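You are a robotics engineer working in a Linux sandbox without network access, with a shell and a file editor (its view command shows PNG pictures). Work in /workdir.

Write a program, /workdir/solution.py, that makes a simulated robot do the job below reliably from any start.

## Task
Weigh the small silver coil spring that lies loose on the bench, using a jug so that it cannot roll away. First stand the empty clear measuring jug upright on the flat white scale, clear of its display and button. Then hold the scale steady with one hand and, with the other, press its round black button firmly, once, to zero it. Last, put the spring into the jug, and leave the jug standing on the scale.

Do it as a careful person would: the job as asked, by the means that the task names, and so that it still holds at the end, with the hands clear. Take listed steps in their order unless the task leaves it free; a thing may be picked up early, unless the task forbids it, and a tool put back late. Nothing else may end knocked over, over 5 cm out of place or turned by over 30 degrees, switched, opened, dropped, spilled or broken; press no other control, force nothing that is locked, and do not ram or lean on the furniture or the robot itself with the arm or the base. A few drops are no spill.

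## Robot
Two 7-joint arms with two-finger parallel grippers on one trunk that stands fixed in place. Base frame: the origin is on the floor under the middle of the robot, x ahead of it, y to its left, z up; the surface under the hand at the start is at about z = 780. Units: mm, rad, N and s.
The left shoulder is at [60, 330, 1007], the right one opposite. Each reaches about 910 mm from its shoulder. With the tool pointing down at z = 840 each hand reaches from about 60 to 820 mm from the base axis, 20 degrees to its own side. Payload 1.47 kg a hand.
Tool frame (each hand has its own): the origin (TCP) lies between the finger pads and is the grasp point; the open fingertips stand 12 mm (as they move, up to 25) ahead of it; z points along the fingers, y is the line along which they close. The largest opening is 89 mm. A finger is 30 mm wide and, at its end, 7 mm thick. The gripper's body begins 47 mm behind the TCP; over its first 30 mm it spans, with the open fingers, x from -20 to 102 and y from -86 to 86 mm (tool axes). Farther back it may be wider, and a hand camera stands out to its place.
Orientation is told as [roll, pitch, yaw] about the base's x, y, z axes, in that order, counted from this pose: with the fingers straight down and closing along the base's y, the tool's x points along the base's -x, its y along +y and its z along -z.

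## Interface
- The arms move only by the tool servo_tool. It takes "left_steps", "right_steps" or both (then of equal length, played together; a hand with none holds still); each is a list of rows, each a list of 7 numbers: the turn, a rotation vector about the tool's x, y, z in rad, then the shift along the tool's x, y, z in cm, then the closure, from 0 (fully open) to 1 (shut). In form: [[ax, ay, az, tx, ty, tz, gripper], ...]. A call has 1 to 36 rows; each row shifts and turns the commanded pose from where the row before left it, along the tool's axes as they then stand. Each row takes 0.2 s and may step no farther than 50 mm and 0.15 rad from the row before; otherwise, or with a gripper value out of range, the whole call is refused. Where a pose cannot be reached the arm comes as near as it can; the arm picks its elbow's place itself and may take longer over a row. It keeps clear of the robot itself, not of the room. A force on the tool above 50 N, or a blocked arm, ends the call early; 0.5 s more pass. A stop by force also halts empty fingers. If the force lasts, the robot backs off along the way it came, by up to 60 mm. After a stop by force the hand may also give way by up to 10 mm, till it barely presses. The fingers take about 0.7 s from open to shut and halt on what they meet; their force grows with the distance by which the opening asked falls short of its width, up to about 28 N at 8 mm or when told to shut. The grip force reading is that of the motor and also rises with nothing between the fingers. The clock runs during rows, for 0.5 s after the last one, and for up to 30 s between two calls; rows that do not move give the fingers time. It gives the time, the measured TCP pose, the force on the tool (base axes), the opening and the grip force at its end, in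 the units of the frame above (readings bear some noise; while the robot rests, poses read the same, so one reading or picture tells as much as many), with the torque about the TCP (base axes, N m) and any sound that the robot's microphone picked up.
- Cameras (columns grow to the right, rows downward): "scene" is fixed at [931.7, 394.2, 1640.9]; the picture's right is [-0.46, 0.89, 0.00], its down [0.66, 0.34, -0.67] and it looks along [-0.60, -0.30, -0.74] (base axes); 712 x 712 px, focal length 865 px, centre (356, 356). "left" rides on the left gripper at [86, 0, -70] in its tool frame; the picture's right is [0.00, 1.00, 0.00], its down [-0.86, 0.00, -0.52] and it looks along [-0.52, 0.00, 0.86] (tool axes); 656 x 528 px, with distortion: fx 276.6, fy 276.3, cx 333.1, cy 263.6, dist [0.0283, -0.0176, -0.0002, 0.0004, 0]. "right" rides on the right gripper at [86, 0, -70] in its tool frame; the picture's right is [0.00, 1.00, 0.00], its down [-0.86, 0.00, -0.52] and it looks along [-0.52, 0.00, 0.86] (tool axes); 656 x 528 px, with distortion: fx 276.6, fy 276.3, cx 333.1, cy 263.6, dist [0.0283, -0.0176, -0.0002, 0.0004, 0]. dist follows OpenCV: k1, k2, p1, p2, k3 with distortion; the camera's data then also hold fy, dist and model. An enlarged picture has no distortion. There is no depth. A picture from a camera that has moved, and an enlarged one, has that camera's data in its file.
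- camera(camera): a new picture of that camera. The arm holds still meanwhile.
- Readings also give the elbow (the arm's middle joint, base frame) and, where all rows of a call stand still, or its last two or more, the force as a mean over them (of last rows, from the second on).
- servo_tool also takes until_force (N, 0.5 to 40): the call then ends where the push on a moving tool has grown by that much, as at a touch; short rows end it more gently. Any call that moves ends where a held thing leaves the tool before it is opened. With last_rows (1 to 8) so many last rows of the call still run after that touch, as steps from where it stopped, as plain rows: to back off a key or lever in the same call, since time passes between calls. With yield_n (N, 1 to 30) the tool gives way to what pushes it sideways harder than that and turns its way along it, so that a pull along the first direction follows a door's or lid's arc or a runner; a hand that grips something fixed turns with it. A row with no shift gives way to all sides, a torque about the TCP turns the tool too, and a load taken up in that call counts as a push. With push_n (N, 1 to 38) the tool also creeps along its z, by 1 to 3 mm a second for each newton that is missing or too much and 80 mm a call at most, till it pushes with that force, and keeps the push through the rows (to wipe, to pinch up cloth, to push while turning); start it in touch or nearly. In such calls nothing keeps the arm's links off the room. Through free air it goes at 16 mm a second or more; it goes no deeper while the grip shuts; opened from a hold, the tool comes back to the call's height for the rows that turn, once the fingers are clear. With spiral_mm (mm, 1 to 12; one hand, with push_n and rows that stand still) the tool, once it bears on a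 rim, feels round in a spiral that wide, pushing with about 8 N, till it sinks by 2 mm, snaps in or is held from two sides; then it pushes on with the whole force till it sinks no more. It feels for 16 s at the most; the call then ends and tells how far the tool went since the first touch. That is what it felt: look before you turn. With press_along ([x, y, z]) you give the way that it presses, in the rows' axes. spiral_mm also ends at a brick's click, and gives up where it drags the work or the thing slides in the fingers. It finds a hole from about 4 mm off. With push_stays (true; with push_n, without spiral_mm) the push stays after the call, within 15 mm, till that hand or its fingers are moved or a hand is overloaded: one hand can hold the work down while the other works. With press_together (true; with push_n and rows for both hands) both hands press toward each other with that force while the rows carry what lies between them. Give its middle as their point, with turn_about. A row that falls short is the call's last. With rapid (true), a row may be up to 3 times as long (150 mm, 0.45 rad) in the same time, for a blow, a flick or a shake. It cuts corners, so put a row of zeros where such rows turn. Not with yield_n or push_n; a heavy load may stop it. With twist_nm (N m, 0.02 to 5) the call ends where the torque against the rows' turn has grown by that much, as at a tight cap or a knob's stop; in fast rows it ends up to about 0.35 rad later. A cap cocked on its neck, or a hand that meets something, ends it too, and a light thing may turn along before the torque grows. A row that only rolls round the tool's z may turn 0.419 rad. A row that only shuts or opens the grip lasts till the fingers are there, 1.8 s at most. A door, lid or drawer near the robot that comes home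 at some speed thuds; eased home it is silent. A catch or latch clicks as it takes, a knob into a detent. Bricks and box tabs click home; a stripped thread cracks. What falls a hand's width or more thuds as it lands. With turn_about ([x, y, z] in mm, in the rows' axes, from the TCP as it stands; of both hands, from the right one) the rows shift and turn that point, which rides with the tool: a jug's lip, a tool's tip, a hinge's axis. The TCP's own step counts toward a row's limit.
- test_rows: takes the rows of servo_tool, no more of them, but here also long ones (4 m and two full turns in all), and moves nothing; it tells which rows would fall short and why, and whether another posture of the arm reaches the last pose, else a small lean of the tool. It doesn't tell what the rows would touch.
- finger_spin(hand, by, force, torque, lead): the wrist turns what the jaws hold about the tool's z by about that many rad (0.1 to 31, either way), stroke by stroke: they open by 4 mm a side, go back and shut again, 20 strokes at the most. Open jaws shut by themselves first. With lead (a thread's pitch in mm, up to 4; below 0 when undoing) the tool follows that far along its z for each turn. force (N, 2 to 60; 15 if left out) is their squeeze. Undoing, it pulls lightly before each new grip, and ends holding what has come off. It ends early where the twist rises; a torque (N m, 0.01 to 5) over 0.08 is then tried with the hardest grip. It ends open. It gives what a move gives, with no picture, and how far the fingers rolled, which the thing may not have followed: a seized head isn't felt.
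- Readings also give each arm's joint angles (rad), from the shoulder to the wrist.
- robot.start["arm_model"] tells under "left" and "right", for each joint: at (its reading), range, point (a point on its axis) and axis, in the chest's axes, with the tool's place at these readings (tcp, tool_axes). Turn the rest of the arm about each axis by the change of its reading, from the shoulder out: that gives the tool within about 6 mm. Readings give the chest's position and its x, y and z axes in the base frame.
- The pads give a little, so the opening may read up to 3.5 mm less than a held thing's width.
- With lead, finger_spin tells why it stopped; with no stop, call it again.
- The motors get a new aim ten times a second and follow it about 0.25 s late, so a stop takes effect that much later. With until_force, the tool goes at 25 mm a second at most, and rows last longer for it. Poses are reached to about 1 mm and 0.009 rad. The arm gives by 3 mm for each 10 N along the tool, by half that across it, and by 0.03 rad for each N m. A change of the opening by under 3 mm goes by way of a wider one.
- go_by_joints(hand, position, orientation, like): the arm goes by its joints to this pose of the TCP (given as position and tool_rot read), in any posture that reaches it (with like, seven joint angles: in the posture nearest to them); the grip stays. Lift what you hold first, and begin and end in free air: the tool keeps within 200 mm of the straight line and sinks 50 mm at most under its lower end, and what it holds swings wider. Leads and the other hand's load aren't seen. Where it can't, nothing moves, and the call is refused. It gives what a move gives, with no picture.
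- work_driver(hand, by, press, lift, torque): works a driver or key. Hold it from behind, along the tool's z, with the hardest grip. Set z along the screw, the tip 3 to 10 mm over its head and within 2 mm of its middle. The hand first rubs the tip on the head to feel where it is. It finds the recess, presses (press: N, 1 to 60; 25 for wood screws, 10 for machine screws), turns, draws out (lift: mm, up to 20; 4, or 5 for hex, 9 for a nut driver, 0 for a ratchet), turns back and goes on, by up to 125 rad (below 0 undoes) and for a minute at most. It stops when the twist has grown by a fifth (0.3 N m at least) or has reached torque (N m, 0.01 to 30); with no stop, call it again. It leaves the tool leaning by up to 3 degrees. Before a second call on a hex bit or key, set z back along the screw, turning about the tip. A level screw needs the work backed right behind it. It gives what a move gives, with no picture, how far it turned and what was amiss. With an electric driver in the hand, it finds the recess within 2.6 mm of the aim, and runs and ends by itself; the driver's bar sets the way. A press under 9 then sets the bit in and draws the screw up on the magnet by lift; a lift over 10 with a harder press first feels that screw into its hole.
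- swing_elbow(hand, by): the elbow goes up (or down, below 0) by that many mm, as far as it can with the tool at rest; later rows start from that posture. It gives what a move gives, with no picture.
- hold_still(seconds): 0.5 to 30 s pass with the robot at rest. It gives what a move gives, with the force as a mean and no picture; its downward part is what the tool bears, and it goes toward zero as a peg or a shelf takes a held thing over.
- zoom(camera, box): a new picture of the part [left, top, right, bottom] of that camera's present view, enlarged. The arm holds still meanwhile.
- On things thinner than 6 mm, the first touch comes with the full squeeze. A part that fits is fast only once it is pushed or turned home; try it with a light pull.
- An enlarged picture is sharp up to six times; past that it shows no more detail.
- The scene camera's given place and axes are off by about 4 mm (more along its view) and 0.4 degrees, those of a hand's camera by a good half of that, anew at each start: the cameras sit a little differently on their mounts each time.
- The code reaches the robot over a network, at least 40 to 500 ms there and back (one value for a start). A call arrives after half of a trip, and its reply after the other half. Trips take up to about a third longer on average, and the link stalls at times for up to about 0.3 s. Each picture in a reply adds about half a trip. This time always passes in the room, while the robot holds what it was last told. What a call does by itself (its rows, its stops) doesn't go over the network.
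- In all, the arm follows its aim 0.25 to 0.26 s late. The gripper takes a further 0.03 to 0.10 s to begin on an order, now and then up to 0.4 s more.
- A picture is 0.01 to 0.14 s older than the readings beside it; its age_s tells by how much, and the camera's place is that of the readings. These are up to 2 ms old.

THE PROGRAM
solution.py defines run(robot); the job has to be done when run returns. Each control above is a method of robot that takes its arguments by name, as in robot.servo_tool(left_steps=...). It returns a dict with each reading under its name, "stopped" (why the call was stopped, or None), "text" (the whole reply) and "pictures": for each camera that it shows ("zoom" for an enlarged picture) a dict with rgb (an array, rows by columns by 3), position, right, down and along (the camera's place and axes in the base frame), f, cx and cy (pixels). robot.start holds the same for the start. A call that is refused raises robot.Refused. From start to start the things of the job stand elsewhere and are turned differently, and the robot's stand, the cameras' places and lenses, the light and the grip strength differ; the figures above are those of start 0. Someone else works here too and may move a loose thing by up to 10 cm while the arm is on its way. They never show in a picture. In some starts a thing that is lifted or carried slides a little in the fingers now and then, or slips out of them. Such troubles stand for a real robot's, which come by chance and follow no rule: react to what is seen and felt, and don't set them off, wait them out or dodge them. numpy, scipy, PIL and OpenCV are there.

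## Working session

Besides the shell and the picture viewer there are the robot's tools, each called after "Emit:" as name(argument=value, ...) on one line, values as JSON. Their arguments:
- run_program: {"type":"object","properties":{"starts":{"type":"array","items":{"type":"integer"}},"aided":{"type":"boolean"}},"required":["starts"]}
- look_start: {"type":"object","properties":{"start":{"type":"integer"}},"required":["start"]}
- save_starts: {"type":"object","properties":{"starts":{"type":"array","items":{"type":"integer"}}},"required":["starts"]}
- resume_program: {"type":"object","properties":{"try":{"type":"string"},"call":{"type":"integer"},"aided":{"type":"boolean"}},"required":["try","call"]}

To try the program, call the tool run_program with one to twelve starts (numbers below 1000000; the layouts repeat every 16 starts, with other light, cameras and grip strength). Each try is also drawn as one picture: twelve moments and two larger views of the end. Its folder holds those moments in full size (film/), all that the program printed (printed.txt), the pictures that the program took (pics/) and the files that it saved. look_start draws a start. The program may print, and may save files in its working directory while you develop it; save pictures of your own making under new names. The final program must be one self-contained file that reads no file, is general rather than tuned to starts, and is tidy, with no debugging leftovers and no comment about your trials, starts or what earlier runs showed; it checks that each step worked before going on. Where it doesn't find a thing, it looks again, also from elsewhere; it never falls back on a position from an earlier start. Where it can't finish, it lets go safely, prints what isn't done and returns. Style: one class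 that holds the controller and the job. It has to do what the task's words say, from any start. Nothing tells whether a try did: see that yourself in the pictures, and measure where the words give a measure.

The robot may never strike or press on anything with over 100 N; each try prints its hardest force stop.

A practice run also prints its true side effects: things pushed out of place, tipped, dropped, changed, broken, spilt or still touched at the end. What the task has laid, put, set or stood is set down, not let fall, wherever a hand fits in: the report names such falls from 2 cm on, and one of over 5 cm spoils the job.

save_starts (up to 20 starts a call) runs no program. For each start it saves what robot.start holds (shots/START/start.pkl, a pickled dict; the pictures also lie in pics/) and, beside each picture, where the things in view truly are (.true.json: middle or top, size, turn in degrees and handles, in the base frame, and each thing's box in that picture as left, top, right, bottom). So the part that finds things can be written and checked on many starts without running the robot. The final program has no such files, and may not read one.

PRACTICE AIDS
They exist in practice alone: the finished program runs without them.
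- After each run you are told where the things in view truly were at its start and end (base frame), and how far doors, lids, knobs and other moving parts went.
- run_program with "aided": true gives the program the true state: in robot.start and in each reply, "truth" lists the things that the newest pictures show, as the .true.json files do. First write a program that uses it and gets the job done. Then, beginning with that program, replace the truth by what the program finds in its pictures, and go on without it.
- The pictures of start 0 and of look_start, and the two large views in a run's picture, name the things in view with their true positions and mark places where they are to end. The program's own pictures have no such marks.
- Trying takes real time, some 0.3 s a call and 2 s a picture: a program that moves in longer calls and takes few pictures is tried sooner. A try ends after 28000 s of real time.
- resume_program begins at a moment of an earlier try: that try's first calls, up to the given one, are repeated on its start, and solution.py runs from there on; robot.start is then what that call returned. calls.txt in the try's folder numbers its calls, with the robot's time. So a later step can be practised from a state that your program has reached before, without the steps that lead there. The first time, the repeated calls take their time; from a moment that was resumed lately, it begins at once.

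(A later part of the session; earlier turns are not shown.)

```bash
cd /workdir && cat src/arm.py src/dev.py
```

```text
def arm_frames(model, angles):
    """For rows of joint angles: the tool's place and axes, and each joint's point and axis."""
    count = len(angles)
    axes, shift = np.tile(np.eye(3), (count, 1, 1)), np.tile(model["chest"], (count, 1))
    points, directions = [], []
    for k in range(7):
        points.append(axes @ model["point"][k] + shift)
        directions.append(axes @ model["axis"][k])
        axes = axes @ turn(np.outer(angles[:, k] - model["at"][k], model["axis"][k]))
        shift = points[-1] - axes @ model["point"][k]
    return (axes @ model["tcp"] + shift, axes @ model["tool_axes"].T,
            np.stack(points, 1), np.stack(directions, 1))


def follow(model, angles, places, attitudes):
    """Follow a batch of tool paths by the least joint motion.

    Gives the joint angles along each path, and how far the tool stays off it at the worst.
    """
    angles = np.array(np.broadcast_to(angles, (len(places), 7)))
    low, high = model["range"].T
    trace, worst = [], np.zeros(len(places))
    for step in range(places.shape[1]):
        for _ in range(3):
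            place, axes, points, directions = arm_frames(model, angles)
            miss = np.hstack([(places[:, step] - place) / 300, Rotation.from_matrix(
                attitudes[:, step] @ axes.transpose(0, 2, 1)).as_rotvec()])
            rates = np.concatenate([np.cross(directions, place[:, None] - points) / 300,
                                    directions], 2)
            gram = rates.transpose(0, 2, 1) @ rates + 1e-3 * np.eye(6)
            change = (rates @ np.linalg.solve(gram, miss[..., None]))[..., 0]
            angles = np.clip(angles + np.clip(change, -0.3, 0.3), low, high)
        worst = np.maximum(worst, 300 * np.linalg.norm(miss, axis=1))
        trace.append(angles)
    return np.stack(trace, 1), worst


def arm_balls(model, angles):
    """The arm and hand as balls: their middles for each row of joint angles, and their radii."""
    place, axes, joints, _ = arm_frames(model, angles)
    hand = np.array([[0, 0, 0, 25], [0, 28, -60, 36], [0, -28, -60, 36], [-5, 0, -115, 60],
                     [90, 0, -83, 27], [0, 0, -190, 48], [0, 0, -260, 52]], float)
    middles = [place + axes @ ball[:3] for ball in hand]
    middles += [joints[:, 3] + share * (joints[:, 5] - joints[:, 3])
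                for share in np.linspace(0, 1, 6)]
    return np.stack(middles, 1), np.concatenate([hand[:, 3], np.full(6, 66.0)])


def arm_gap(a, b):
    """The least gap between two arms, for each pair of their postures."""
    (middles_a, radii_a), (middles_b, radii_b) = a, b
    distance = np.linalg.norm(middles_a[:, None, :, None] - middles_b[None, :, None], axis=-1)
    return (distance - radii_a[:, None] - radii_b).min((2, 3))


def hand_points(opening):
    """Points all over the hand's surface, in its tool frame."""
    points = []
    for box in hand_boxes(opening):
        grid = np.stack(np.meshgrid(*[np.linspace(a, b, int(abs(b - a) / 18) + 2)
                                      for a, b in box]), -1).reshape(-1, 3)
        points.append(grid[np.isclose(grid[..., None], box).any((1, 2))])
    return np.concatenate(points)


def box_gap(points, middle, half):
    beyond = abs(points - middle) - half
    return np.linalg.norm(np.maximum(beyond, 0), axis=-1) + np.minimum(beyond.max(-1), 0)


def jug_gap(jug, points, handle=True):
    """How far these points are from the jug, taken as solid."""
    local = within(jug, points)
    height = np.clip(local[..., 2], 0, JUG_HEIGHT)
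    out = np.hypot(local[..., 0], local[..., 1]) - np.interp(height, (0, JUG_HEIGHT),
                                                            (JUG_FOOT, JUG_RIM))
    over = local[..., 2] - JUG_HEIGHT
    gap = np.hypot(np.maximum(out, 0), np.maximum(over, 0)) + np.minimum(np.maximum(out, over), 0)
    if handle:
        gap = np.minimum(gap, box_gap(local, (75, 0, 80), (26, 11, 56)))
        gap = np.minimum(gap, box_gap(local, (-58, 0, 130), (16, 16, 15)))
    return gap


def scale_gap(scale, points):
    return box_gap(within(scale, points), (0, 0, -9), (*SCALE_HALF, 9))


def shortfall(gap, least, wished):
    """The cost of a gap: none from the wished one on, 1 at the least one, and ruin below it."""
    return np.where(gap < least, np.inf, (np.maximum(wished - gap, 0) / (wished - least)) ** 2)


def touching(point, axes):
    """The pose in which the lowest edge of the shut fingertips lies at this point."""
    downward = -axes[2, :2]
    edge = np.where(abs(downward) > 0.04, np.sign(downward), 0) * (14.0, 6.0)
    return Pose(point - axes @ (*edge, TIP), axes)


def backed(pose, distance):
    """The pose drawn back along its fingers."""
    return Pose(pose.p - distance * pose.R[:, 2], pose.R)


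def raised(pose, height):
    return Pose(pose.p + height * UP, pose.R)


def aloft(pose):
    """The pose at the height from which a hand can go anywhere."""
    return raised(pose, max(TRAVEL_HEIGHT - pose.p[2], 0))


def overhead(point, height, yaw=np.pi):
    """The pose in which the hand's camera looks straight down on a point."""
    axes = attitude(yaw, CAMERA_PITCH, yaw)
    return Pose(np.array([point[0], point[1], BENCH + height]) - axes @ CAMERA_AT, axes)


def within_tool(pose, points):
    """These points in the tool frame of a pose."""
    return (points - pose.p) @ pose.R


import time as _t, pickle as _pk, traceback as _tb, inspect as _in
np.set_printoptions(suppress=True, precision=2, linewidth=200)
_LOG=open('log.txt','w',buffering=1); _PICS=[]
def _log(*a): print(*a,file=_LOG)
def _short(v):
    if isinstance(v,Thing): return 'T(%s %.0f s%.2f)'%(np.round(v.p,1),np.degrees(v.yaw),v.score)
    if isinstance(v,Pose):
        y,l=split_attitude(v.R); return 'P(%s y%.0f l%.0f@%.0f)'%(np.round(v.p),np.degrees(y),np.degrees(np.linalg.norm(l)),np.degrees(np.arctan2(l[1],l[0]))-90)
    if isinstance(v,dict): return 'pic' if 'rgb' in v else '{'+' '.join(k+':'+_short(x) for k,x in v.items())+'}'
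    if isinstance(v,(list,tuple)): return '['+' '.join(map(_short,v))+']'
    if isinstance(v,float): return '%.2f'%v
    return str(v).replace('\n','')
def _wrapf(name):
    f=globals()[name]
    def g(*a,**k):
        r=f(*a,**k); _log('     ',name,_short(r)); return r
    globals()[name]=g
for _n in ['find_scale','find_rings','find_handle','find_spring','count_signs']: _wrapf(_n)
def _wrapm(name):
    f=getattr(Job,name)
    def g(self,*a,**k):
        t=_t.process_time()
        try: r=f(self,*a,**k)
        except Exception as e:
            _log('!!',name,repr(e)[:200]); raise
        _log('  ',name,_short(a)[:330],'->',_short(r),'%.1fs'%(_t.process_time()-t)); return r
    g.__name__=name; setattr(Job,name,g)
for _n in ['plan_zeroing','plan_carry','plan_pick','move','feel','hold_scale','place_jug','zero_scale','put_spring','read_display']: _wrapm(_n)
_call=Job.call
def _c(self,control,**k):
    r=_call(self,control,**k); self.n=getattr(self,'n',0)+1
    hs=[h for h in HANDS if h+'_steps' in k]
    extra=[l for l in r['text'].split('\n') if not l.startswith(('left','right','chest','time'))]
    _log('#%d t%s %s'%(self.n,r.get('time'),control),k.get('camera',''),*['%s %s F%s o%s'%(h,r.get(h+'_position'),r.get(h+'_contact_force'),r.get(h+'_opening')) for h in hs],*([] if not hs else extra))
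    if r.get('truth') and control in('camera','zoom'):
        _log('      truth',*['%s %s y%s t%s;'%(t['name'][-7:],t['centre'],t.get('yaw'),t.get('tilt')) for t in r['truth'] if t['name'] in('measuring jug','parts scale','coil spring')])
    return r
Job.call=_c
_choose=Job.choose
def _ch(self,options,what):
    _log('   costs',what,np.round(sorted(o[0] for o in options)[:3],2)); return _choose(self,options,what)
Job.choose=_ch
```

```bash
cd /workdir && cat src/job.py
```

```text
class Job:
    """The controller of both arms, and the job's three steps.

    A step that meets something unforeseen raises RuntimeError; the hands then let go and
    withdraw, and the step starts again from a new look.
    """

    def __init__(self, robot):
        self.robot = robot
        self.state = robot.start
        self.models = {hand: {key: np.array(value, float) for key, value in model.items()}
                       for hand, model in robot.start["arm_model"].items()}
        for model in self.models.values():
            model["chest"] = np.array(robot.start["chest position"], float)
        self.aim = {hand: self.pose(hand) for hand in HANDS}
        self.closure = dict.fromkeys(HANDS, 0.0)
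        self.load = dict.fromkeys(HANDS)
        self.mounts = {hand: {key: self.aim[hand].R.T @ robot.start["pictures"][hand][key]
                              for key in ("right", "down", "along")} for hand in HANDS}
        self.clutter = None
        self.scale = None
        self.jug = None
        self.clicked = False

    # Readings

    def call(self, control, **arguments):
        reply = getattr(self.robot, control)(**arguments)
        if "left_position" in reply:
            self.state = reply
        return reply

    def pose(self, hand):
        axes = Rotation.from_euler("xyz", self.state[hand + "_tool_rot"]).as_matrix() @ TOOL_DOWN
        return Pose(np.array(self.state[hand + "_position"], float), axes)

    def angles(self, hand):
        return np.array(self.state[hand + "_joint angles"], float)

    def force(self, hand):
        return np.array(self.state[hand + "_contact_force"], float)

    def opening(self, hand):
        return float(self.state[hand + "_opening"])

    def look(self, hand, middle=None, half=None):
        """A picture from a hand's camera: the whole view, or enlarged round a point."""
        if middle is None:
            picture = self.call("camera", camera=hand)["pictures"][hand]
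        else:
            pose, whole = self.pose(hand), self.robot.start["pictures"][hand]
            view = dict(whole, position=pose.p + pose.R @ CAMERA_AT,
                        **{key: pose.R @ axis for key, axis in self.mounts[hand].items()})
            pixels = project(view, [middle + half * heading(k * np.pi / 4) for k in range(8)])
            size = np.array(whole["rgb"].shape[1::-1])
            span = size * np.clip((np.ptp(pixels, axis=0) / size).max(), 1 / 6, 1)
            corner = np.clip((pixels.min(0) + pixels.max(0) - span) / 2, 0, size - span)
            box = [int(v) for v in (*corner, *(corner + span))]
            picture = self.call("zoom", camera=hand, box=box)["pictures"]["zoom"]
        return dict(picture, clear=clear_view(picture, self.pose(hand), self.opening(hand)))

    # Motion

    def twist(self, hand, pose):
        """The wrist's turn from the middle of its range in this pose, and the arm's heading."""
        reach = pose.p - WRIST * pose.R[:, 2] - self.models[hand]["point"][0]
        bearing = np.arctan2(reach[1], reach[0])
        return wrap(split_attitude(pose.R)[0] - bearing - np.pi), bearing

    def line(self, hand, start, goal, pace=45.0, steps=None):
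        """Poses on the straight way to goal; a large turn goes the way that the wrist allows."""
        (yaw, lean), (last_yaw, last_lean) = split_attitude(start.R), split_attitude(goal.R)
        swing = wrap(last_yaw - yaw)
        if abs(swing) > 0.25:
            (twist, bearing), (last_twist, last_bearing) = (self.twist(hand, p) for p in (start, goal))
            if start is self.aim[hand]:
                joint = self.angles(hand)[6] * np.sign(self.models[hand]["axis"][6][2])
                twist = joint + wrap(twist - joint)
            wanted = last_twist - twist + last_bearing - bearing
            swing = wanted + wrap(swing - wanted)
        if steps is None:
            angle = np.hypot(swing, np.linalg.norm(last_lean - lean))
            steps = int(max(np.linalg.norm(goal.p - start.p) / pace,
                            angle / min(0.135, pace / 200))) + 1
        share = np.arange(1, steps + 1)[:, None] / steps
        attitudes = turn(lean + share * (last_lean - lean)) @ turn((yaw + share * swing) * UP)
        return list(map(Pose, start.p + share * (goal.p - start.p), attitudes @ TOOL_DOWN))

    def path(self, hand, goals, pace=45.0, steps=None, start=None):
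        poses = [start or self.aim[hand]]
        for goal in goals:
            poses += self.line(hand, poses[-1], goal, pace, steps)
        return poses[1:]

    def rows(self, hand, path):
        return [[*map(float, Rotation.from_matrix(a.R.T @ b.R).as_rotvec()),
                 *map(float, a.R.T @ (b.p - a.p) / 10), self.closure[hand]]
                for a, b in zip([self.aim[hand]] + path, path)]

    def play(self, paths, **options):
        """Play each hand's path, keeping track of the commanded poses. Gives why it stopped."""
        length = max(map(len, paths.values()))
        for first in range(0, length, 36):
            parts = {hand: (path + path[-1:] * (length - len(path)))[first:first + 36]
                     for hand, path in paths.items()}
            reply = self.call("servo_tool", **options,
                              **{hand + "_steps": self.rows(hand, part) for hand, part in parts.items()})
            for hand, part in parts.items():
                self.aim[hand] = self.commanded(hand, part, reply["stopped"])
            if reply["stopped"]:
                return reply["stopped"]
        return None

    def commanded(self, hand, path, stopped):
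        """The pose from which the next rows will start."""
        now = self.pose(hand)
        if not stopped and np.linalg.norm(self.force(hand)) > 4:
            return path[-1]
        axes = min((p.R for p in [self.aim[hand]] + path), key=lambda R: abs(R - now.R).max()) \
            if stopped else path[-1].R
        if abs(axes - now.R).max() > 0.025 or "now the measured" in (stopped or ""):
            return now
        settled = not stopped and np.linalg.norm(now.p - path[-1].p) < 2.5
        return Pose(path[-1].p if settled else now.p, axes)

    def move(self, routes, pace=45.0):
        """Take each hand through its goals, in free air."""
        paths = {hand: self.path(hand, goals, pace) + goals[-1:] for hand, goals in routes.items()}
        stopped = self.play(paths)
        if stopped:
            raise RuntimeError("a move was cut short: " + stopped)
        for hand, goals in routes.items():
            now = self.pose(hand)
            if np.linalg.norm(now.p - goals[-1].p) > 15 or abs(now.R - goals[-1].R).max() > 0.1:
                raise RuntimeError(f"the {hand} hand did not get where it was sent")

    def feel(self, hand, goal, force, pace=4.0):
        """Go slowly toward goal. Tells whether the hand met something on the way."""
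        stopped = self.play({hand: self.path(hand, [goal], pace)}, until_force=force)
        if stopped and "as much as was asked" not in stopped:
            raise RuntimeError("a move was cut short: " + stopped)
        return bool(stopped)

    def set_opening(self, hand, opening):
        """Set the opening with which the hand's next move goes."""
        self.closure[hand] = float(np.clip(1 - opening / FULL_OPENING, 0, 1))

    def grip(self, hand, opening):
        self.set_opening(hand, opening)
        self.call("servo_tool", **{hand + "_steps": [[0.0] * 6 + [self.closure[hand]]]})

    def lookout(self, hand, side, x=420.0):
        return overhead((x, side if hand == "left" else -side), 480)

    def travel(self, hand, goal):
        """Bring a hand to a pose by way of the travel height, with the other one out of its way."""
        other = HANDS[hand == "left"]
        rest = self.lookout(other, 450)
        if np.linalg.norm(self.aim[other].p - rest.p) > 10 and self.aim[other].p[2] > TRAVEL_HEIGHT - 5:
            self.move({other: [rest]})
        self.move({hand: [aloft(self.aim[hand]), aloft(goal), goal]})

    # Planning

    def strain(self, hand, routes):
        """For routes of equally many goals: how hard each is on the arm, and its joint angles."""
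        paths = [self.path(hand, route, steps=7) for route in routes]
        places, attitudes = (np.array([[pose[k] for pose in path] for path in paths]) for k in (0, 1))
        model = self.models[hand]
        trace, miss = follow(model, self.angles(hand), places, attitudes)
        margin = np.minimum(trace - model["range"][:, 0], model["range"][:, 1] - trace)[:, 6:]
        cost = (shortfall(margin.min((1, 2)), 0.06, 0.4) + shortfall(-miss, -6, -1)
                + np.maximum(1 - trace[:, 6:, 5].min(1) / 0.3, 0)
                + 0.02 * abs(np.diff(trace, axis=1)).sum((1, 2)))
        return cost, trace[:, 6::7]

    def clutter_cost(self, points):
        """The cost of bringing these points (routes by points by 3) near the clutter."""
        cells = np.rint((points[..., :2] - MAP_MIDDLE[:2] + MAP_HALF) / MAP_GRAIN).astype(int)
        cells = np.clip(cells, 0, np.array(self.clutter[0].shape) - 1)
        large, small = (distance[cells[..., 0], cells[..., 1]] for distance in self.clutter)
        height = points[..., 2] - BENCH
        near_large = np.maximum(70 - large, 0) / 35 * np.interp(height, (80, 180), (1.0, 0.6))
        near_small = np.maximum(12 - np.hypot(small, np.maximum(height - 18, 0)), 0) / 6
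        return near_large.max(1) ** 2 + near_small.max(1) ** 2

    def swept(self, poses, opening):
        """The hand's points in each row of poses."""
        points = hand_points(opening)
        return np.array([np.concatenate([pose.p + points @ pose.R.T for pose in row]) for row in poses])

    def reachable(self, hand, route):
        """Ask the robot whether a hand can follow a route from where it is."""
        path = self.path(hand, route, pace=100.0)
        path = path[len(path) // 36::len(path) // 36 + 1][:35] + path[-1:]
        return "every row is in reach" in self.call(
            "test_rows", **{hand + "_steps": self.rows(hand, path)})["text"]

    def choose(self, options, what):
        """The cheapest of the (cost, hand, route, ...) options."""
        best = min(options, key=lambda option: option[0], default=(np.inf,))
        if not np.isfinite(best[0]):
            raise RuntimeError("there is no free way to " + what)
        return best[1:]

    def touch_options(self, hand, poses, costs, jug, handle):
        """Rate ways of setting the shut fingertips down beside the jug, coming along the fingers."""
        routes = [[aloft(backed(pose, 150)), backed(pose, 150), pose] for pose in poses]
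        points = self.swept([[route[0]] + [backed(route[2], d) for d in (0, 50, 100, 150)]
                             for route in routes], 0.0)
        costs = costs + shortfall(jug_gap(jug, points, handle).min(1), 7, 28) + self.clutter_cost(points)
        free = [k for k in np.argsort(costs)[:120] if np.isfinite(costs[k])]
        if not free:
            raise RuntimeError("the jug leaves no room for the hands")
        strain, angles = self.strain(hand, [routes[k] for k in free])
        best = np.argsort(costs[free] + strain)[:60]
        return ((costs[free] + strain)[best], [routes[free[k]] for k in best],
                [arm_balls(self.models[hand], angles[best, k]) for k in range(3)])

    def plan_zeroing(self, jug, handle=True):
        """Which hand holds the scale, and the routes of the holding and of the pressing hand.

        The hold is on the border of the top, where a touch is not weighed.
        """
        scale, holds, presses = self.scale, [], []
        spots = [(x, 99, 90, 0.0) for x in (-50, -25, 0, 25, 50)] + [(-60, -84, -130, 0.3)]
        for x, y, outward, cost in spots:
            for aside in (-50, -25, 0, 25, 50):
                toward = scale.yaw + np.radians(outward + aside)
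                for lean in np.radians((12, 20, 28, 35)):
                    for yaw, more in ((np.pi, 0.0), (0.0, 0.0), (np.pi / 2, 1.5), (-np.pi / 2, 1.5)):
                        if more == 0 or aside == 0:
                            holds.append((touching(on(scale, x, y), attitude(toward + yaw, lean, toward)),
                                          cost + more + 0.5 * lean + abs(aside) / 250))
        button = on(scale, *BUTTON, BUTTON_TOP - SCALE_TOP)
        outward = np.arctan2(*(button - jug.p)[1::-1])
        for toward in outward + np.radians(np.arange(-75, 76, 15)):
            for lean in np.radians((0, 8, 15, 22)):
                for yaw in np.arange(4) * np.pi / 2:
                    presses.append((touching(button, attitude(toward + yaw, lean, toward)), 1.5 * lean))
        options = []
        for holder, presser in (HANDS, HANDS[::-1]):
            (hold_costs, hold_routes, hold_balls), (press_costs, press_routes, press_balls) = (
                self.touch_options(hand, [way[0] for way in ways], np.array([way[1] for way in ways]),
                                   jug, handle) for hand, ways in ((holder, holds), (presser, presses)))
            gap = np.min([arm_gap(hold_balls[2], balls) for balls in press_balls], axis=0)
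            total = hold_costs[:, None] + press_costs + 2 * shortfall(gap, 10, 70)
            i, j = np.unravel_index(total.argmin(), total.shape)
            options.append((total[i, j], holder, hold_routes[i], press_routes[j]))
        return self.choose(options, "hold the scale and press its button")

    def wall_grasp(self, jug, angle, flip):
        """The grasp on the jug's wall, at this angle from its handle."""
        toward = jug.yaw + angle
        return Pose(jug.p + WALL_RADIUS * heading(toward) + WALL_HEIGHT * UP,
                    attitude(toward + flip * np.pi / 2, WALL_SLOPE, toward))

    def carry_route(self, jug, target, angle, flip):
        """The poses above the jug, at it, lifted, and over its new place."""
        take, put = self.wall_grasp(jug, angle, flip), self.wall_grasp(target, angle, flip)
        height = max(BENCH + CARRY_HEIGHT, jug.p[2] + 15)
        return [raised(take, 75), take, raised(take, height - jug.p[2]),
                raised(put, height - target.p[2])]

    def plan_carry(self):
        """The hand, the grasp and the handle's heading that leave most room for the zeroing."""
        pan = Thing(on(self.scale, *PAN), 0.0, 0.0)
        _, hold, press = self.plan_zeroing(pan, handle=False)
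        hands = self.swept([[backed(route[2], d) for route in (hold, press) for d in (0, 50, 100, 150)]], 0.0)
        choices, costs = [], []
        for turned in np.radians(np.arange(0, 181, 15)):
            target = pan._replace(yaw=self.scale.yaw + turned)
            room = 3 * shortfall(jug_gap(target, hands).min(), -60, 40) * 4
            for angle in np.radians((-115, -90, -65, 65, 90, 115)):
                for flip in (-1, 1):
                    choices.append((target, angle, flip))
                    costs.append(room + 0.1 * abs(abs(angle) - np.pi / 2))
        routes = [self.carry_route(self.jug, *choice) for choice in choices]
< truncated lines 281-362 >
...half):
                on_scale = (abs(within(self.scale, ring.p)[:2]) < SCALE_HALF).all()
                if ring.score > RING_MATCH and on_scale == (level == SCALE_TOP):
                    found.append(ring._replace(p=ring.p - UP))
        return max(found, key=lambda ring: ring.score, default=None)

    def inspect_jug(self, near, hand=None):
        """Measure a jug that stands near this point, and its handle, from above."""
        for height, shift in ((400, 0), (400, 0), (370, 60), (430, -60)):
            hand = self.look_down(near + (shift, shift, 0), height, hand)
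            picture = self.look(hand, near, 190)
            ring = self.see_ring(picture, near, 110)
            if ring is None:
                return None
            centred, near = apart(ring.p, near) < 35, ring.p
            jug = find_handle(picture, ring)
            if centred and jug.score > HANDLE_LEAD:
                return jug
        return None

    def locate(self):
        """Find the scale and the jug anew."""
        for pictures in self.surveys():
            scales = [(apart(scale.p, picture["position"]), scale) for picture in pictures
                      for scale in [find_scale(picture, WORK_MIDDLE, WORK_HALF)] if scale]
            if not scales:
                continue
            self.scale = min(scales, key=lambda pair: pair[0])[1]
            rings = [ring for picture in pictures for level in (BENCH, SCALE_TOP)
                     for ring in find_rings(picture, WORK_MIDDLE + (level + 1 - BENCH) * UP, WORK_HALF)]
            ring = max(rings, key=lambda ring: ring.score)
            self.jug = self.inspect_jug(ring.p) if ring.score > 0.35 else None
            if self.jug:
                return
        raise RuntimeError("the scale and a standing jug were not both found")

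    def inspect_scale(self, hand=None):
        """Measure the scale and the jug on it from above; gives the hand that looked."""
        hand = self.look_down(on(self.scale, *PAN), 400, hand)
        picture = self.look(hand, self.scale.p, 230)
        ring = self.see_scale(picture) and self.see_ring(picture, on(self.scale, *PAN), 110)
        if not ring:
            raise RuntimeError("the scale with the jug on it is not where it was")
        jug = find_handle(picture, ring)
        self.jug = jug if jug.score > HANDLE_LEAD else ring._replace(yaw=self.jug.yaw)
        return hand

    def jug_stands_right(self):
        """Whether the jug's foot is on the pan, with its handle clear of display and button."""
        foot = within(self.scale, self.jug.p)
        handle = within(self.scale, on(self.jug, 100, 0))
        return abs(foot[2]) < 1 and apart(foot, PAN) < 16 and handle[1] > -45

    def read_display(self):
        """The number of signs on the display; it looks from elsewhere if light or jug hide them."""
        display = on(self.scale, *DISPLAY)
        for x, y in ((0, -110), (70, -150), (-70, -150)):
            hand = self.look_down(on(self.scale, x, y), 380)
            picture = self.look(hand, self.scale.p, 170)
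            signs = self.see_scale(picture) and count_signs(self.look(hand, display, 50), self.scale)
            if signs:
                return signs
        return None

    def see_spring(self, hand, near, half):
        """The spring near this point, from an enlarged picture, or None."""
        return find_spring(self.look(hand, near, half + 30), near, half, self.scale)

    def locate_spring(self):
        """Find the spring on the bench or on the scale."""
        for pictures in self.surveys():
            spots = []
            for hand, picture in zip(HANDS, pictures):
                for spot in spring_spots(picture, WORK_MIDDLE + SPRING_WIDTH / 2 * UP, WORK_HALF, 25):
                    off = apart(spot.p, picture["position"])
                    if scale_gap(self.scale, spot.p) > 12 and self.clutter_cost(spot.p[None, None])[0] < 2:
                        spots.append((spot.score - off / 3e4, hand, spot.p))
            tried = []
            for _, hand, near in sorted(spots, key=lambda spot: -spot[0]):
                if len(tried) < 6 and all(apart(near, other) > 25 for other in tried):
                    tried.append(near)
                    spring = self.see_spring(hand, near, 30)
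                    if spring:
                        return spring
        raise RuntimeError("the spring was not found")

    # The job

    def place_jug(self):
        """Stand the jug on the scale's pan."""
        self.locate()
        if self.jug_stands_right():
            return
        hand, target, angle, flip = self.plan_carry()
        turned = target.yaw - self.scale.yaw
        self.set_opening(hand, JUG_OPENING)
        self.travel(hand, self.carry_route(self.jug, target, angle, flip)[0])
        self.check_jug(hand, 12)
        above, take, lifted, over = self.carry_route(self.jug, target, angle, flip)
        self.move({hand: [raised(take, 52)]}, pace=15)
        if self.feel(hand, take, 3.0, pace=5):
            raise RuntimeError("a finger met the jug's rim")
        self.check_jug(hand, 8)
        self.grip(hand, 0)
        if not 1.5 < self.opening(hand) < 14:
            raise RuntimeError("the fingers did not take the jug's wall")
        self.load[hand] = "jug"
        self.move({hand: [lifted]}, pace=10)
        for _ in range(4):
            self.move({hand: [over]}, pace=22)
            self.check_load(hand)
            if not any(self.see_scale(self.look(eye)) for eye in (hand, HANDS[hand == "left"])):
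                raise RuntimeError("the scale is out of sight")
            target = Thing(on(self.scale, *PAN), self.scale.yaw + turned, 0.0)
            last, over = over, self.carry_route(self.jug, target, angle, flip)[3]
            if apart(last.p, over.p) < 10:
                break
        self.move({hand: [over]}, pace=10)
        self.set_down(hand)
        self.jug = target
        self.inspect_scale(hand)
        if not self.jug_stands_right():
            raise RuntimeError("the jug does not stand right on the pan")

    def check_jug(self, hand, tolerance):
        """Make sure that the jug still stands where it did, and refine its place."""
        ring = self.see_ring(self.look(hand, self.jug.p, 85), self.jug.p, 30)
        if ring is None or apart(ring.p, self.jug.p) > tolerance:
            raise RuntimeError("the jug is no longer where it was")
        self.jug = self.jug._replace(p=ring.p)

    def check_load(self, hand):
        if self.opening(hand) < 1.5:
            raise RuntimeError(f"the {self.load[hand]} slipped out of the fingers")

    def set_down(self, hand):
        """Lower what the hand holds until it is borne, let go, and rise."""
        height = WALL_HEIGHT if self.load[hand] == "jug" else TIP
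        self.feel(hand, raised(self.aim[hand], BENCH + height - 8 - self.aim[hand].p[2]), 2.5)
        self.grip(hand, JUG_OPENING)
        self.load[hand] = None
        self.move({hand: [backed(self.aim[hand], 60)]}, pace=15)

    def zero_scale(self):
        """Hold the scale by its border with one hand, and press its button once with the other."""
        if not self.clicked:
            holder, hold, press = self.plan_zeroing(self.jug)
            presser = HANDS[holder == "left"]
            self.set_opening(holder, 0)
            self.set_opening(presser, 0)
            level = self.hold_scale(holder, hold)
            self.press_button(presser, press, holder, level)
            for hand, route in ((presser, press), (holder, hold)):
                self.move({hand: [backed(self.aim[hand], 140), route[0]]}, pace=25)
        signs = self.read_display()
        if signs != 2 and (signs or not self.clicked):
            raise RuntimeError("the display does not show zero")

    def hold_scale(self, hand, route):
        """Bear down on the scale's border; gives the height at which the top was felt."""
        planned = self.scale
        self.travel(hand, route[0])
        for goals in ([], [route[1], backed(route[2], 35)]):
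            if goals:
                self.move({hand: goals}, pace=20)
            before = self.scale
            seen = self.see_scale(self.look(hand))
            if apart(before.p, self.scale.p) > 9 or abs(wrap(before.yaw - self.scale.yaw)) > 0.06:
                raise RuntimeError("the scale is no longer where it was")
            if not seen:
                self.check_jug(hand, 8)
        shift = on(self.scale, *within(planned, route[2].p)) - route[2].p
        touch = Pose(route[2].p + shift, route[2].R)
        self.move({hand: [raised(touch, 12)]}, pace=10)
        if not self.feel(hand, raised(touch, -10), 3.0) or abs(self.pose(hand).p[2] - touch.p[2]) > 6:
            raise RuntimeError("the holding hand did not meet the scale's top")
        level = self.pose(hand).p[2] - touch.p[2]
        self.bear_down(hand)
        return level

    def bear_down(self, hand):
        """Push straight down until the hand bears on the scale with about HOLD_FORCE."""
        for _ in range(5):
            missing = HOLD_FORCE - self.force(hand)[2]
            if missing < 2.5:
                return
            goal = raised(self.aim[hand], -min(missing / 4, 2.5))
            self.play({hand: [goal] * 3})
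            self.aim[hand] = goal
        raise RuntimeError("the holding hand finds no firm support")

    def press_button(self, hand, route, holder, level):
        """One stroke: down till the button is home and the arm gives a little, and back up."""
        self.move({hand: [aloft(self.aim[hand]), route[0]]})
        self.move({hand: [route[1], backed(route[2], 30)]}, pace=20)
        expected = on(self.scale, *BUTTON, BUTTON_TOP - SCALE_TOP)
        button = find_button(self.look(hand, expected, 40), expected, 14)
        if button.score < 0.2:
            raise RuntimeError("the button is not where it was")
        tip = route[2].p + TIP * route[2].R[:, 2]
        touch = raised(touching(button.p, route[2].R), level)
        self.move({hand: [raised(touch, 9)]}, pace=10)
        self.bear_down(holder)
        start, home = self.aim[hand], raised(touch, -PRESS_DEPTH)
        stroke = self.path(hand, [home], pace=3) + [home] * 3
        stopped = self.play({hand: stroke + self.path(hand, [start], pace=6, start=home)})
        self.clicked = "click" in self.state["text"]
        if stopped:
            raise RuntimeError("the press was cut short: " + stopped)

    def put_spring(self):
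        """Take the spring and let go of it as deep in the jug as the hand reaches."""
        hand = self.pick_spring(self.locate_spring())
        axes = self.plan_drop(hand)
        for _ in range(3):
            self.travel(hand, aloft(self.inside_jug(axes)))
            self.check_load(hand)
            picture = self.look(hand)
            ring = self.see_ring(picture, self.jug.p, 110)
            if ring is None:
                raise RuntimeError("the jug is out of sight")
            moved, self.jug = apart(ring.p, self.jug.p), self.jug._replace(p=ring.p)
            if moved < 8:
                break
        inside = self.inside_jug(axes)
        self.move({hand: [aloft(inside), raised(inside, 25)]}, pace=15)
        if self.feel(hand, inside, 2.0):
            self.move({hand: [raised(self.aim[hand], 4)]})
        self.check_load(hand)
        self.grip(hand, SPRING_WIDTH + 10)
        self.load[hand] = None
        self.move({hand: [aloft(inside)]}, pace=20)
        if not self.spring_in_jug(hand):
            raise RuntimeError("the spring is not in the jug")

    def pick_spring(self, spring):
        """Grasp the spring and lift it; gives the hand that holds it."""
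        hand, flip, lean = self.plan_pick(spring)
        self.set_opening(hand, SPRING_OPENING)
        self.travel(hand, aloft(backed(self.spring_grasp(spring, flip, lean), 90)))
        for distance in (90, 35):
            seen = self.see_spring(hand, spring.p, 25)
            if seen is None or apart(seen.p, spring.p) > 16:
                raise RuntimeError("the spring is no longer where it was")
            spring = seen._replace(yaw=spring.yaw + wrap(2 * (seen.yaw - spring.yaw)) / 2)
            grasp = self.spring_grasp(spring, flip, lean)
            self.move({hand: [backed(grasp, distance)]}, pace=25)
        if self.feel(hand, grasp, 3.0):
            if self.pose(hand).p[2] > grasp.p[2] + 5:
                raise RuntimeError("a finger met something beside the spring")
            self.move({hand: [raised(self.aim[hand], 1.5)]})
        self.grip(hand, 0)
        if not SPRING_WIDTH - 8 < self.opening(hand) < SPRING_LENGTH + 4:
            raise RuntimeError("the fingers did not take the spring")
        self.load[hand] = "spring"
        self.move({hand: [backed(grasp, 90)]}, pace=20)
        self.check_load(hand)
        return hand

    def spring_in_jug(self, hand=None):
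        """Look into the jug, and at the display if the coil does not show."""
        hand = self.inspect_scale(hand)
        spring = self.see_spring(hand, self.jug.p + (SPRING_WIDTH / 2 + 4) * UP, 36)
        return spring is not None and apart(spring.p, self.jug.p) < JUG_FOOT - 6

    def withdraw(self):
        """Set down what is held, and take both hands up and away."""
        for hand in HANDS:
            if self.load[hand] and self.opening(hand) > 1.5:
                self.set_down(hand)
            self.load[hand] = None
            if self.aim[hand].p[2] < TRAVEL_HEIGHT - 5:
                if self.closure[hand] > 0.9 and self.opening(hand) > 1.5:
                    self.grip(hand, JUG_OPENING)
                clear = backed(self.aim[hand], min(140, TRAVEL_HEIGHT - self.aim[hand].p[2]))
                self.move({hand: [clear, aloft(clear)]}, pace=20)

    def attempt(self, step, tries):
        """Do a step, starting it again after a setback. Tells whether it is done."""
        for count in range(tries):
            try:
                if count:
                    self.withdraw()
                    if step != self.place_jug:
                        self.place_jug()
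                step()
                return True
            except (RuntimeError, self.robot.Refused) as setback:
                print(f"{step.__name__}: {setback}")
        return False

    def run(self):
        steps = [(self.place_jug, 8, "the jug is not on the scale"),
                 (self.zero_scale, 4, "the scale is not zeroed"),
                 (self.put_spring, 8, "the spring is not in the jug")]
        while steps and self.attempt(*steps[0][:2]):
            steps.pop(0)
        try:
            self.withdraw()
            self.move({hand: [aloft(self.aim[hand]), self.lookout(hand, 330)] for hand in HANDS})
        except (RuntimeError, self.robot.Refused) as setback:
            print(f"withdrawing: {setback}")
        print("Not done: " + "; ".join(step[2] for step in steps) if steps else "Done.")


def run(robot):
    Job(robot).run()
```

```bash
cd /workdir && sed -n 275,368p src/job.py
```

```text
            room = 3 * shortfall(jug_gap(target, hands).min(), -60, 40) * 4
            for angle in np.radians((-115, -90, -65, 65, 90, 115)):
                for flip in (-1, 1):
                    choices.append((target, angle, flip))
                    costs.append(room + 0.1 * abs(abs(angle) - np.pi / 2))
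        routes = [self.carry_route(self.jug, *choice) for choice in choices]
        options = []
        for hand in HANDS:
            carries = [self.line(hand, route[2], route[3], steps=6) for route in routes]
            hold_on = [within_tool(route[1], on(self.jug, [100, -73, 0, 0], [0, 0, 60, -60], 80))
                       for route in routes]
            points = np.array([np.concatenate([pose.p + held @ pose.R.T for pose in carry])
                               for carry, held in zip(carries, hold_on)])
            swing = np.array([abs(self.twist(hand, route[3])[0] - self.twist(hand, route[2])[0])
                              for route in routes])
            total = (np.array(costs) + self.strain(hand, routes)[0] + 0.15 * swing + self.clutter_cost(points)
                     + self.clutter_cost(self.swept([route[1:2] for route in routes], JUG_OPENING)))
            options.append((total.min(), hand, *choices[total.argmin()]))
        return self.choose(options, "carry the jug to the scale")

    def spring_grasp(self, spring, flip, lean):
        """The grasp across the spring, the hand leaning along it, the tips just above its bed."""
        axes = attitude(spring.yaw + flip * np.pi, lean, spring.yaw)
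        depth = max(SPRING_WIDTH / 2 - 1.5 - 15 * abs(np.sin(lean)), 3.0)
        return Pose(spring.p - depth * UP - (TIP + 1) * axes[:, 2], axes)

    def plan_pick(self, spring):
        """The hand and the grasp for the spring."""
        choices = [(flip, lean) for flip in (0, 1) for lean in np.radians((0, -12, 12, -25, 25, -35, 35))]
        grasps = [self.spring_grasp(spring, *choice) for choice in choices]
        routes = [[aloft(backed(grasp, 90)), backed(grasp, 90), grasp] for grasp in grasps]
        points = self.swept([[*route, backed(route[2], 45), raised(route[1], 60)] for route in routes],
                            SPRING_OPENING)
        costs = (np.array([2 * abs(lean) for _, lean in choices]) + self.clutter_cost(points)
                 + shortfall(jug_gap(self.jug, points).min(1), 4, 25))
        if spring.p[2] < SCALE_TOP:
            costs += shortfall(scale_gap(self.scale, points).min(1), -8, 8)
        options = []
        for hand in HANDS:
            total = costs + self.strain(hand, routes)[0] + apart(spring.p, self.lookout(hand, 330).p) / 600
            options.append((total.min(), hand, *choices[total.argmin()]))
        return self.choose(options, "grasp the spring")

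    def plan_drop(self, hand):
        """The tool's axes for reaching into the jug."""
        attitudes = [attitude(yaw) for yaw in np.arange(12) * np.pi / 6]
        routes = [[aloft(inside), inside] for inside in map(self.inside_jug, attitudes)]
        costs = self.strain(hand, routes)[0] + self.clutter_cost(self.swept(routes, SPRING_WIDTH))
        return self.choose(list(zip(costs, attitudes)), "reach into the jug")[0]

    def inside_jug(self, axes):
        """The lowest pose in the jug's mouth: the fingers' links are wider than it."""
        return Pose(self.jug.p + (JUG_HEIGHT - 31) * UP, axes)

    # Finding things

    def nearer_hand(self, point):
        return "left" if point[1] > 0 else "right"

    def surveys(self):
        """Pictures of the bench, from ever new places."""
        for side, x in ((260, 420), (500, 420), (160, 540), (380, 560)):
            for hand in HANDS:
                self.set_opening(hand, FULL_OPENING)
            self.move({hand: [aloft(self.aim[hand]), self.lookout(hand, side, x)] for hand in HANDS})
            pictures = [self.look(hand) for hand in HANDS]
            if side == 260:
                self.clutter = map_clutter(pictures)
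            yield pictures

    def look_down(self, point, height, hand=None):
        """Bring a camera over a point; gives its hand."""
        hand = hand or self.nearer_hand(point)
        self.set_opening(hand, FULL_OPENING)
        self.travel(hand, overhead((point[0] - 20, point[1]), height))
        return hand

    def see_scale(self, picture):
        """Update the scale's place from a picture; tells whether it showed the scale."""
        scale = find_scale(picture, self.scale.p, 150)
        self.scale = scale or self.scale
        return scale is not None

    def see_ring(self, picture, near, half):
        """The foot of a jug that stands near this point, on the scale or on the bench, or None."""
        found = []
        for level in (SCALE_TOP, BENCH):
            for ring in find_rings(picture, np.array([near[0], near[1], level + 1]), half):
                on_scale = (abs(within(self.scale, ring.p)[:2]) < SCALE_HALF).all()
                if ring.score > RING_MATCH and on_scale == (level == SCALE_TOP):
                    found.append(ring._replace(p=ring.p - UP))
        return max(found, key=lambda ring: ring.score, default=None)

    def inspect_jug(self, near, hand=None):
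```

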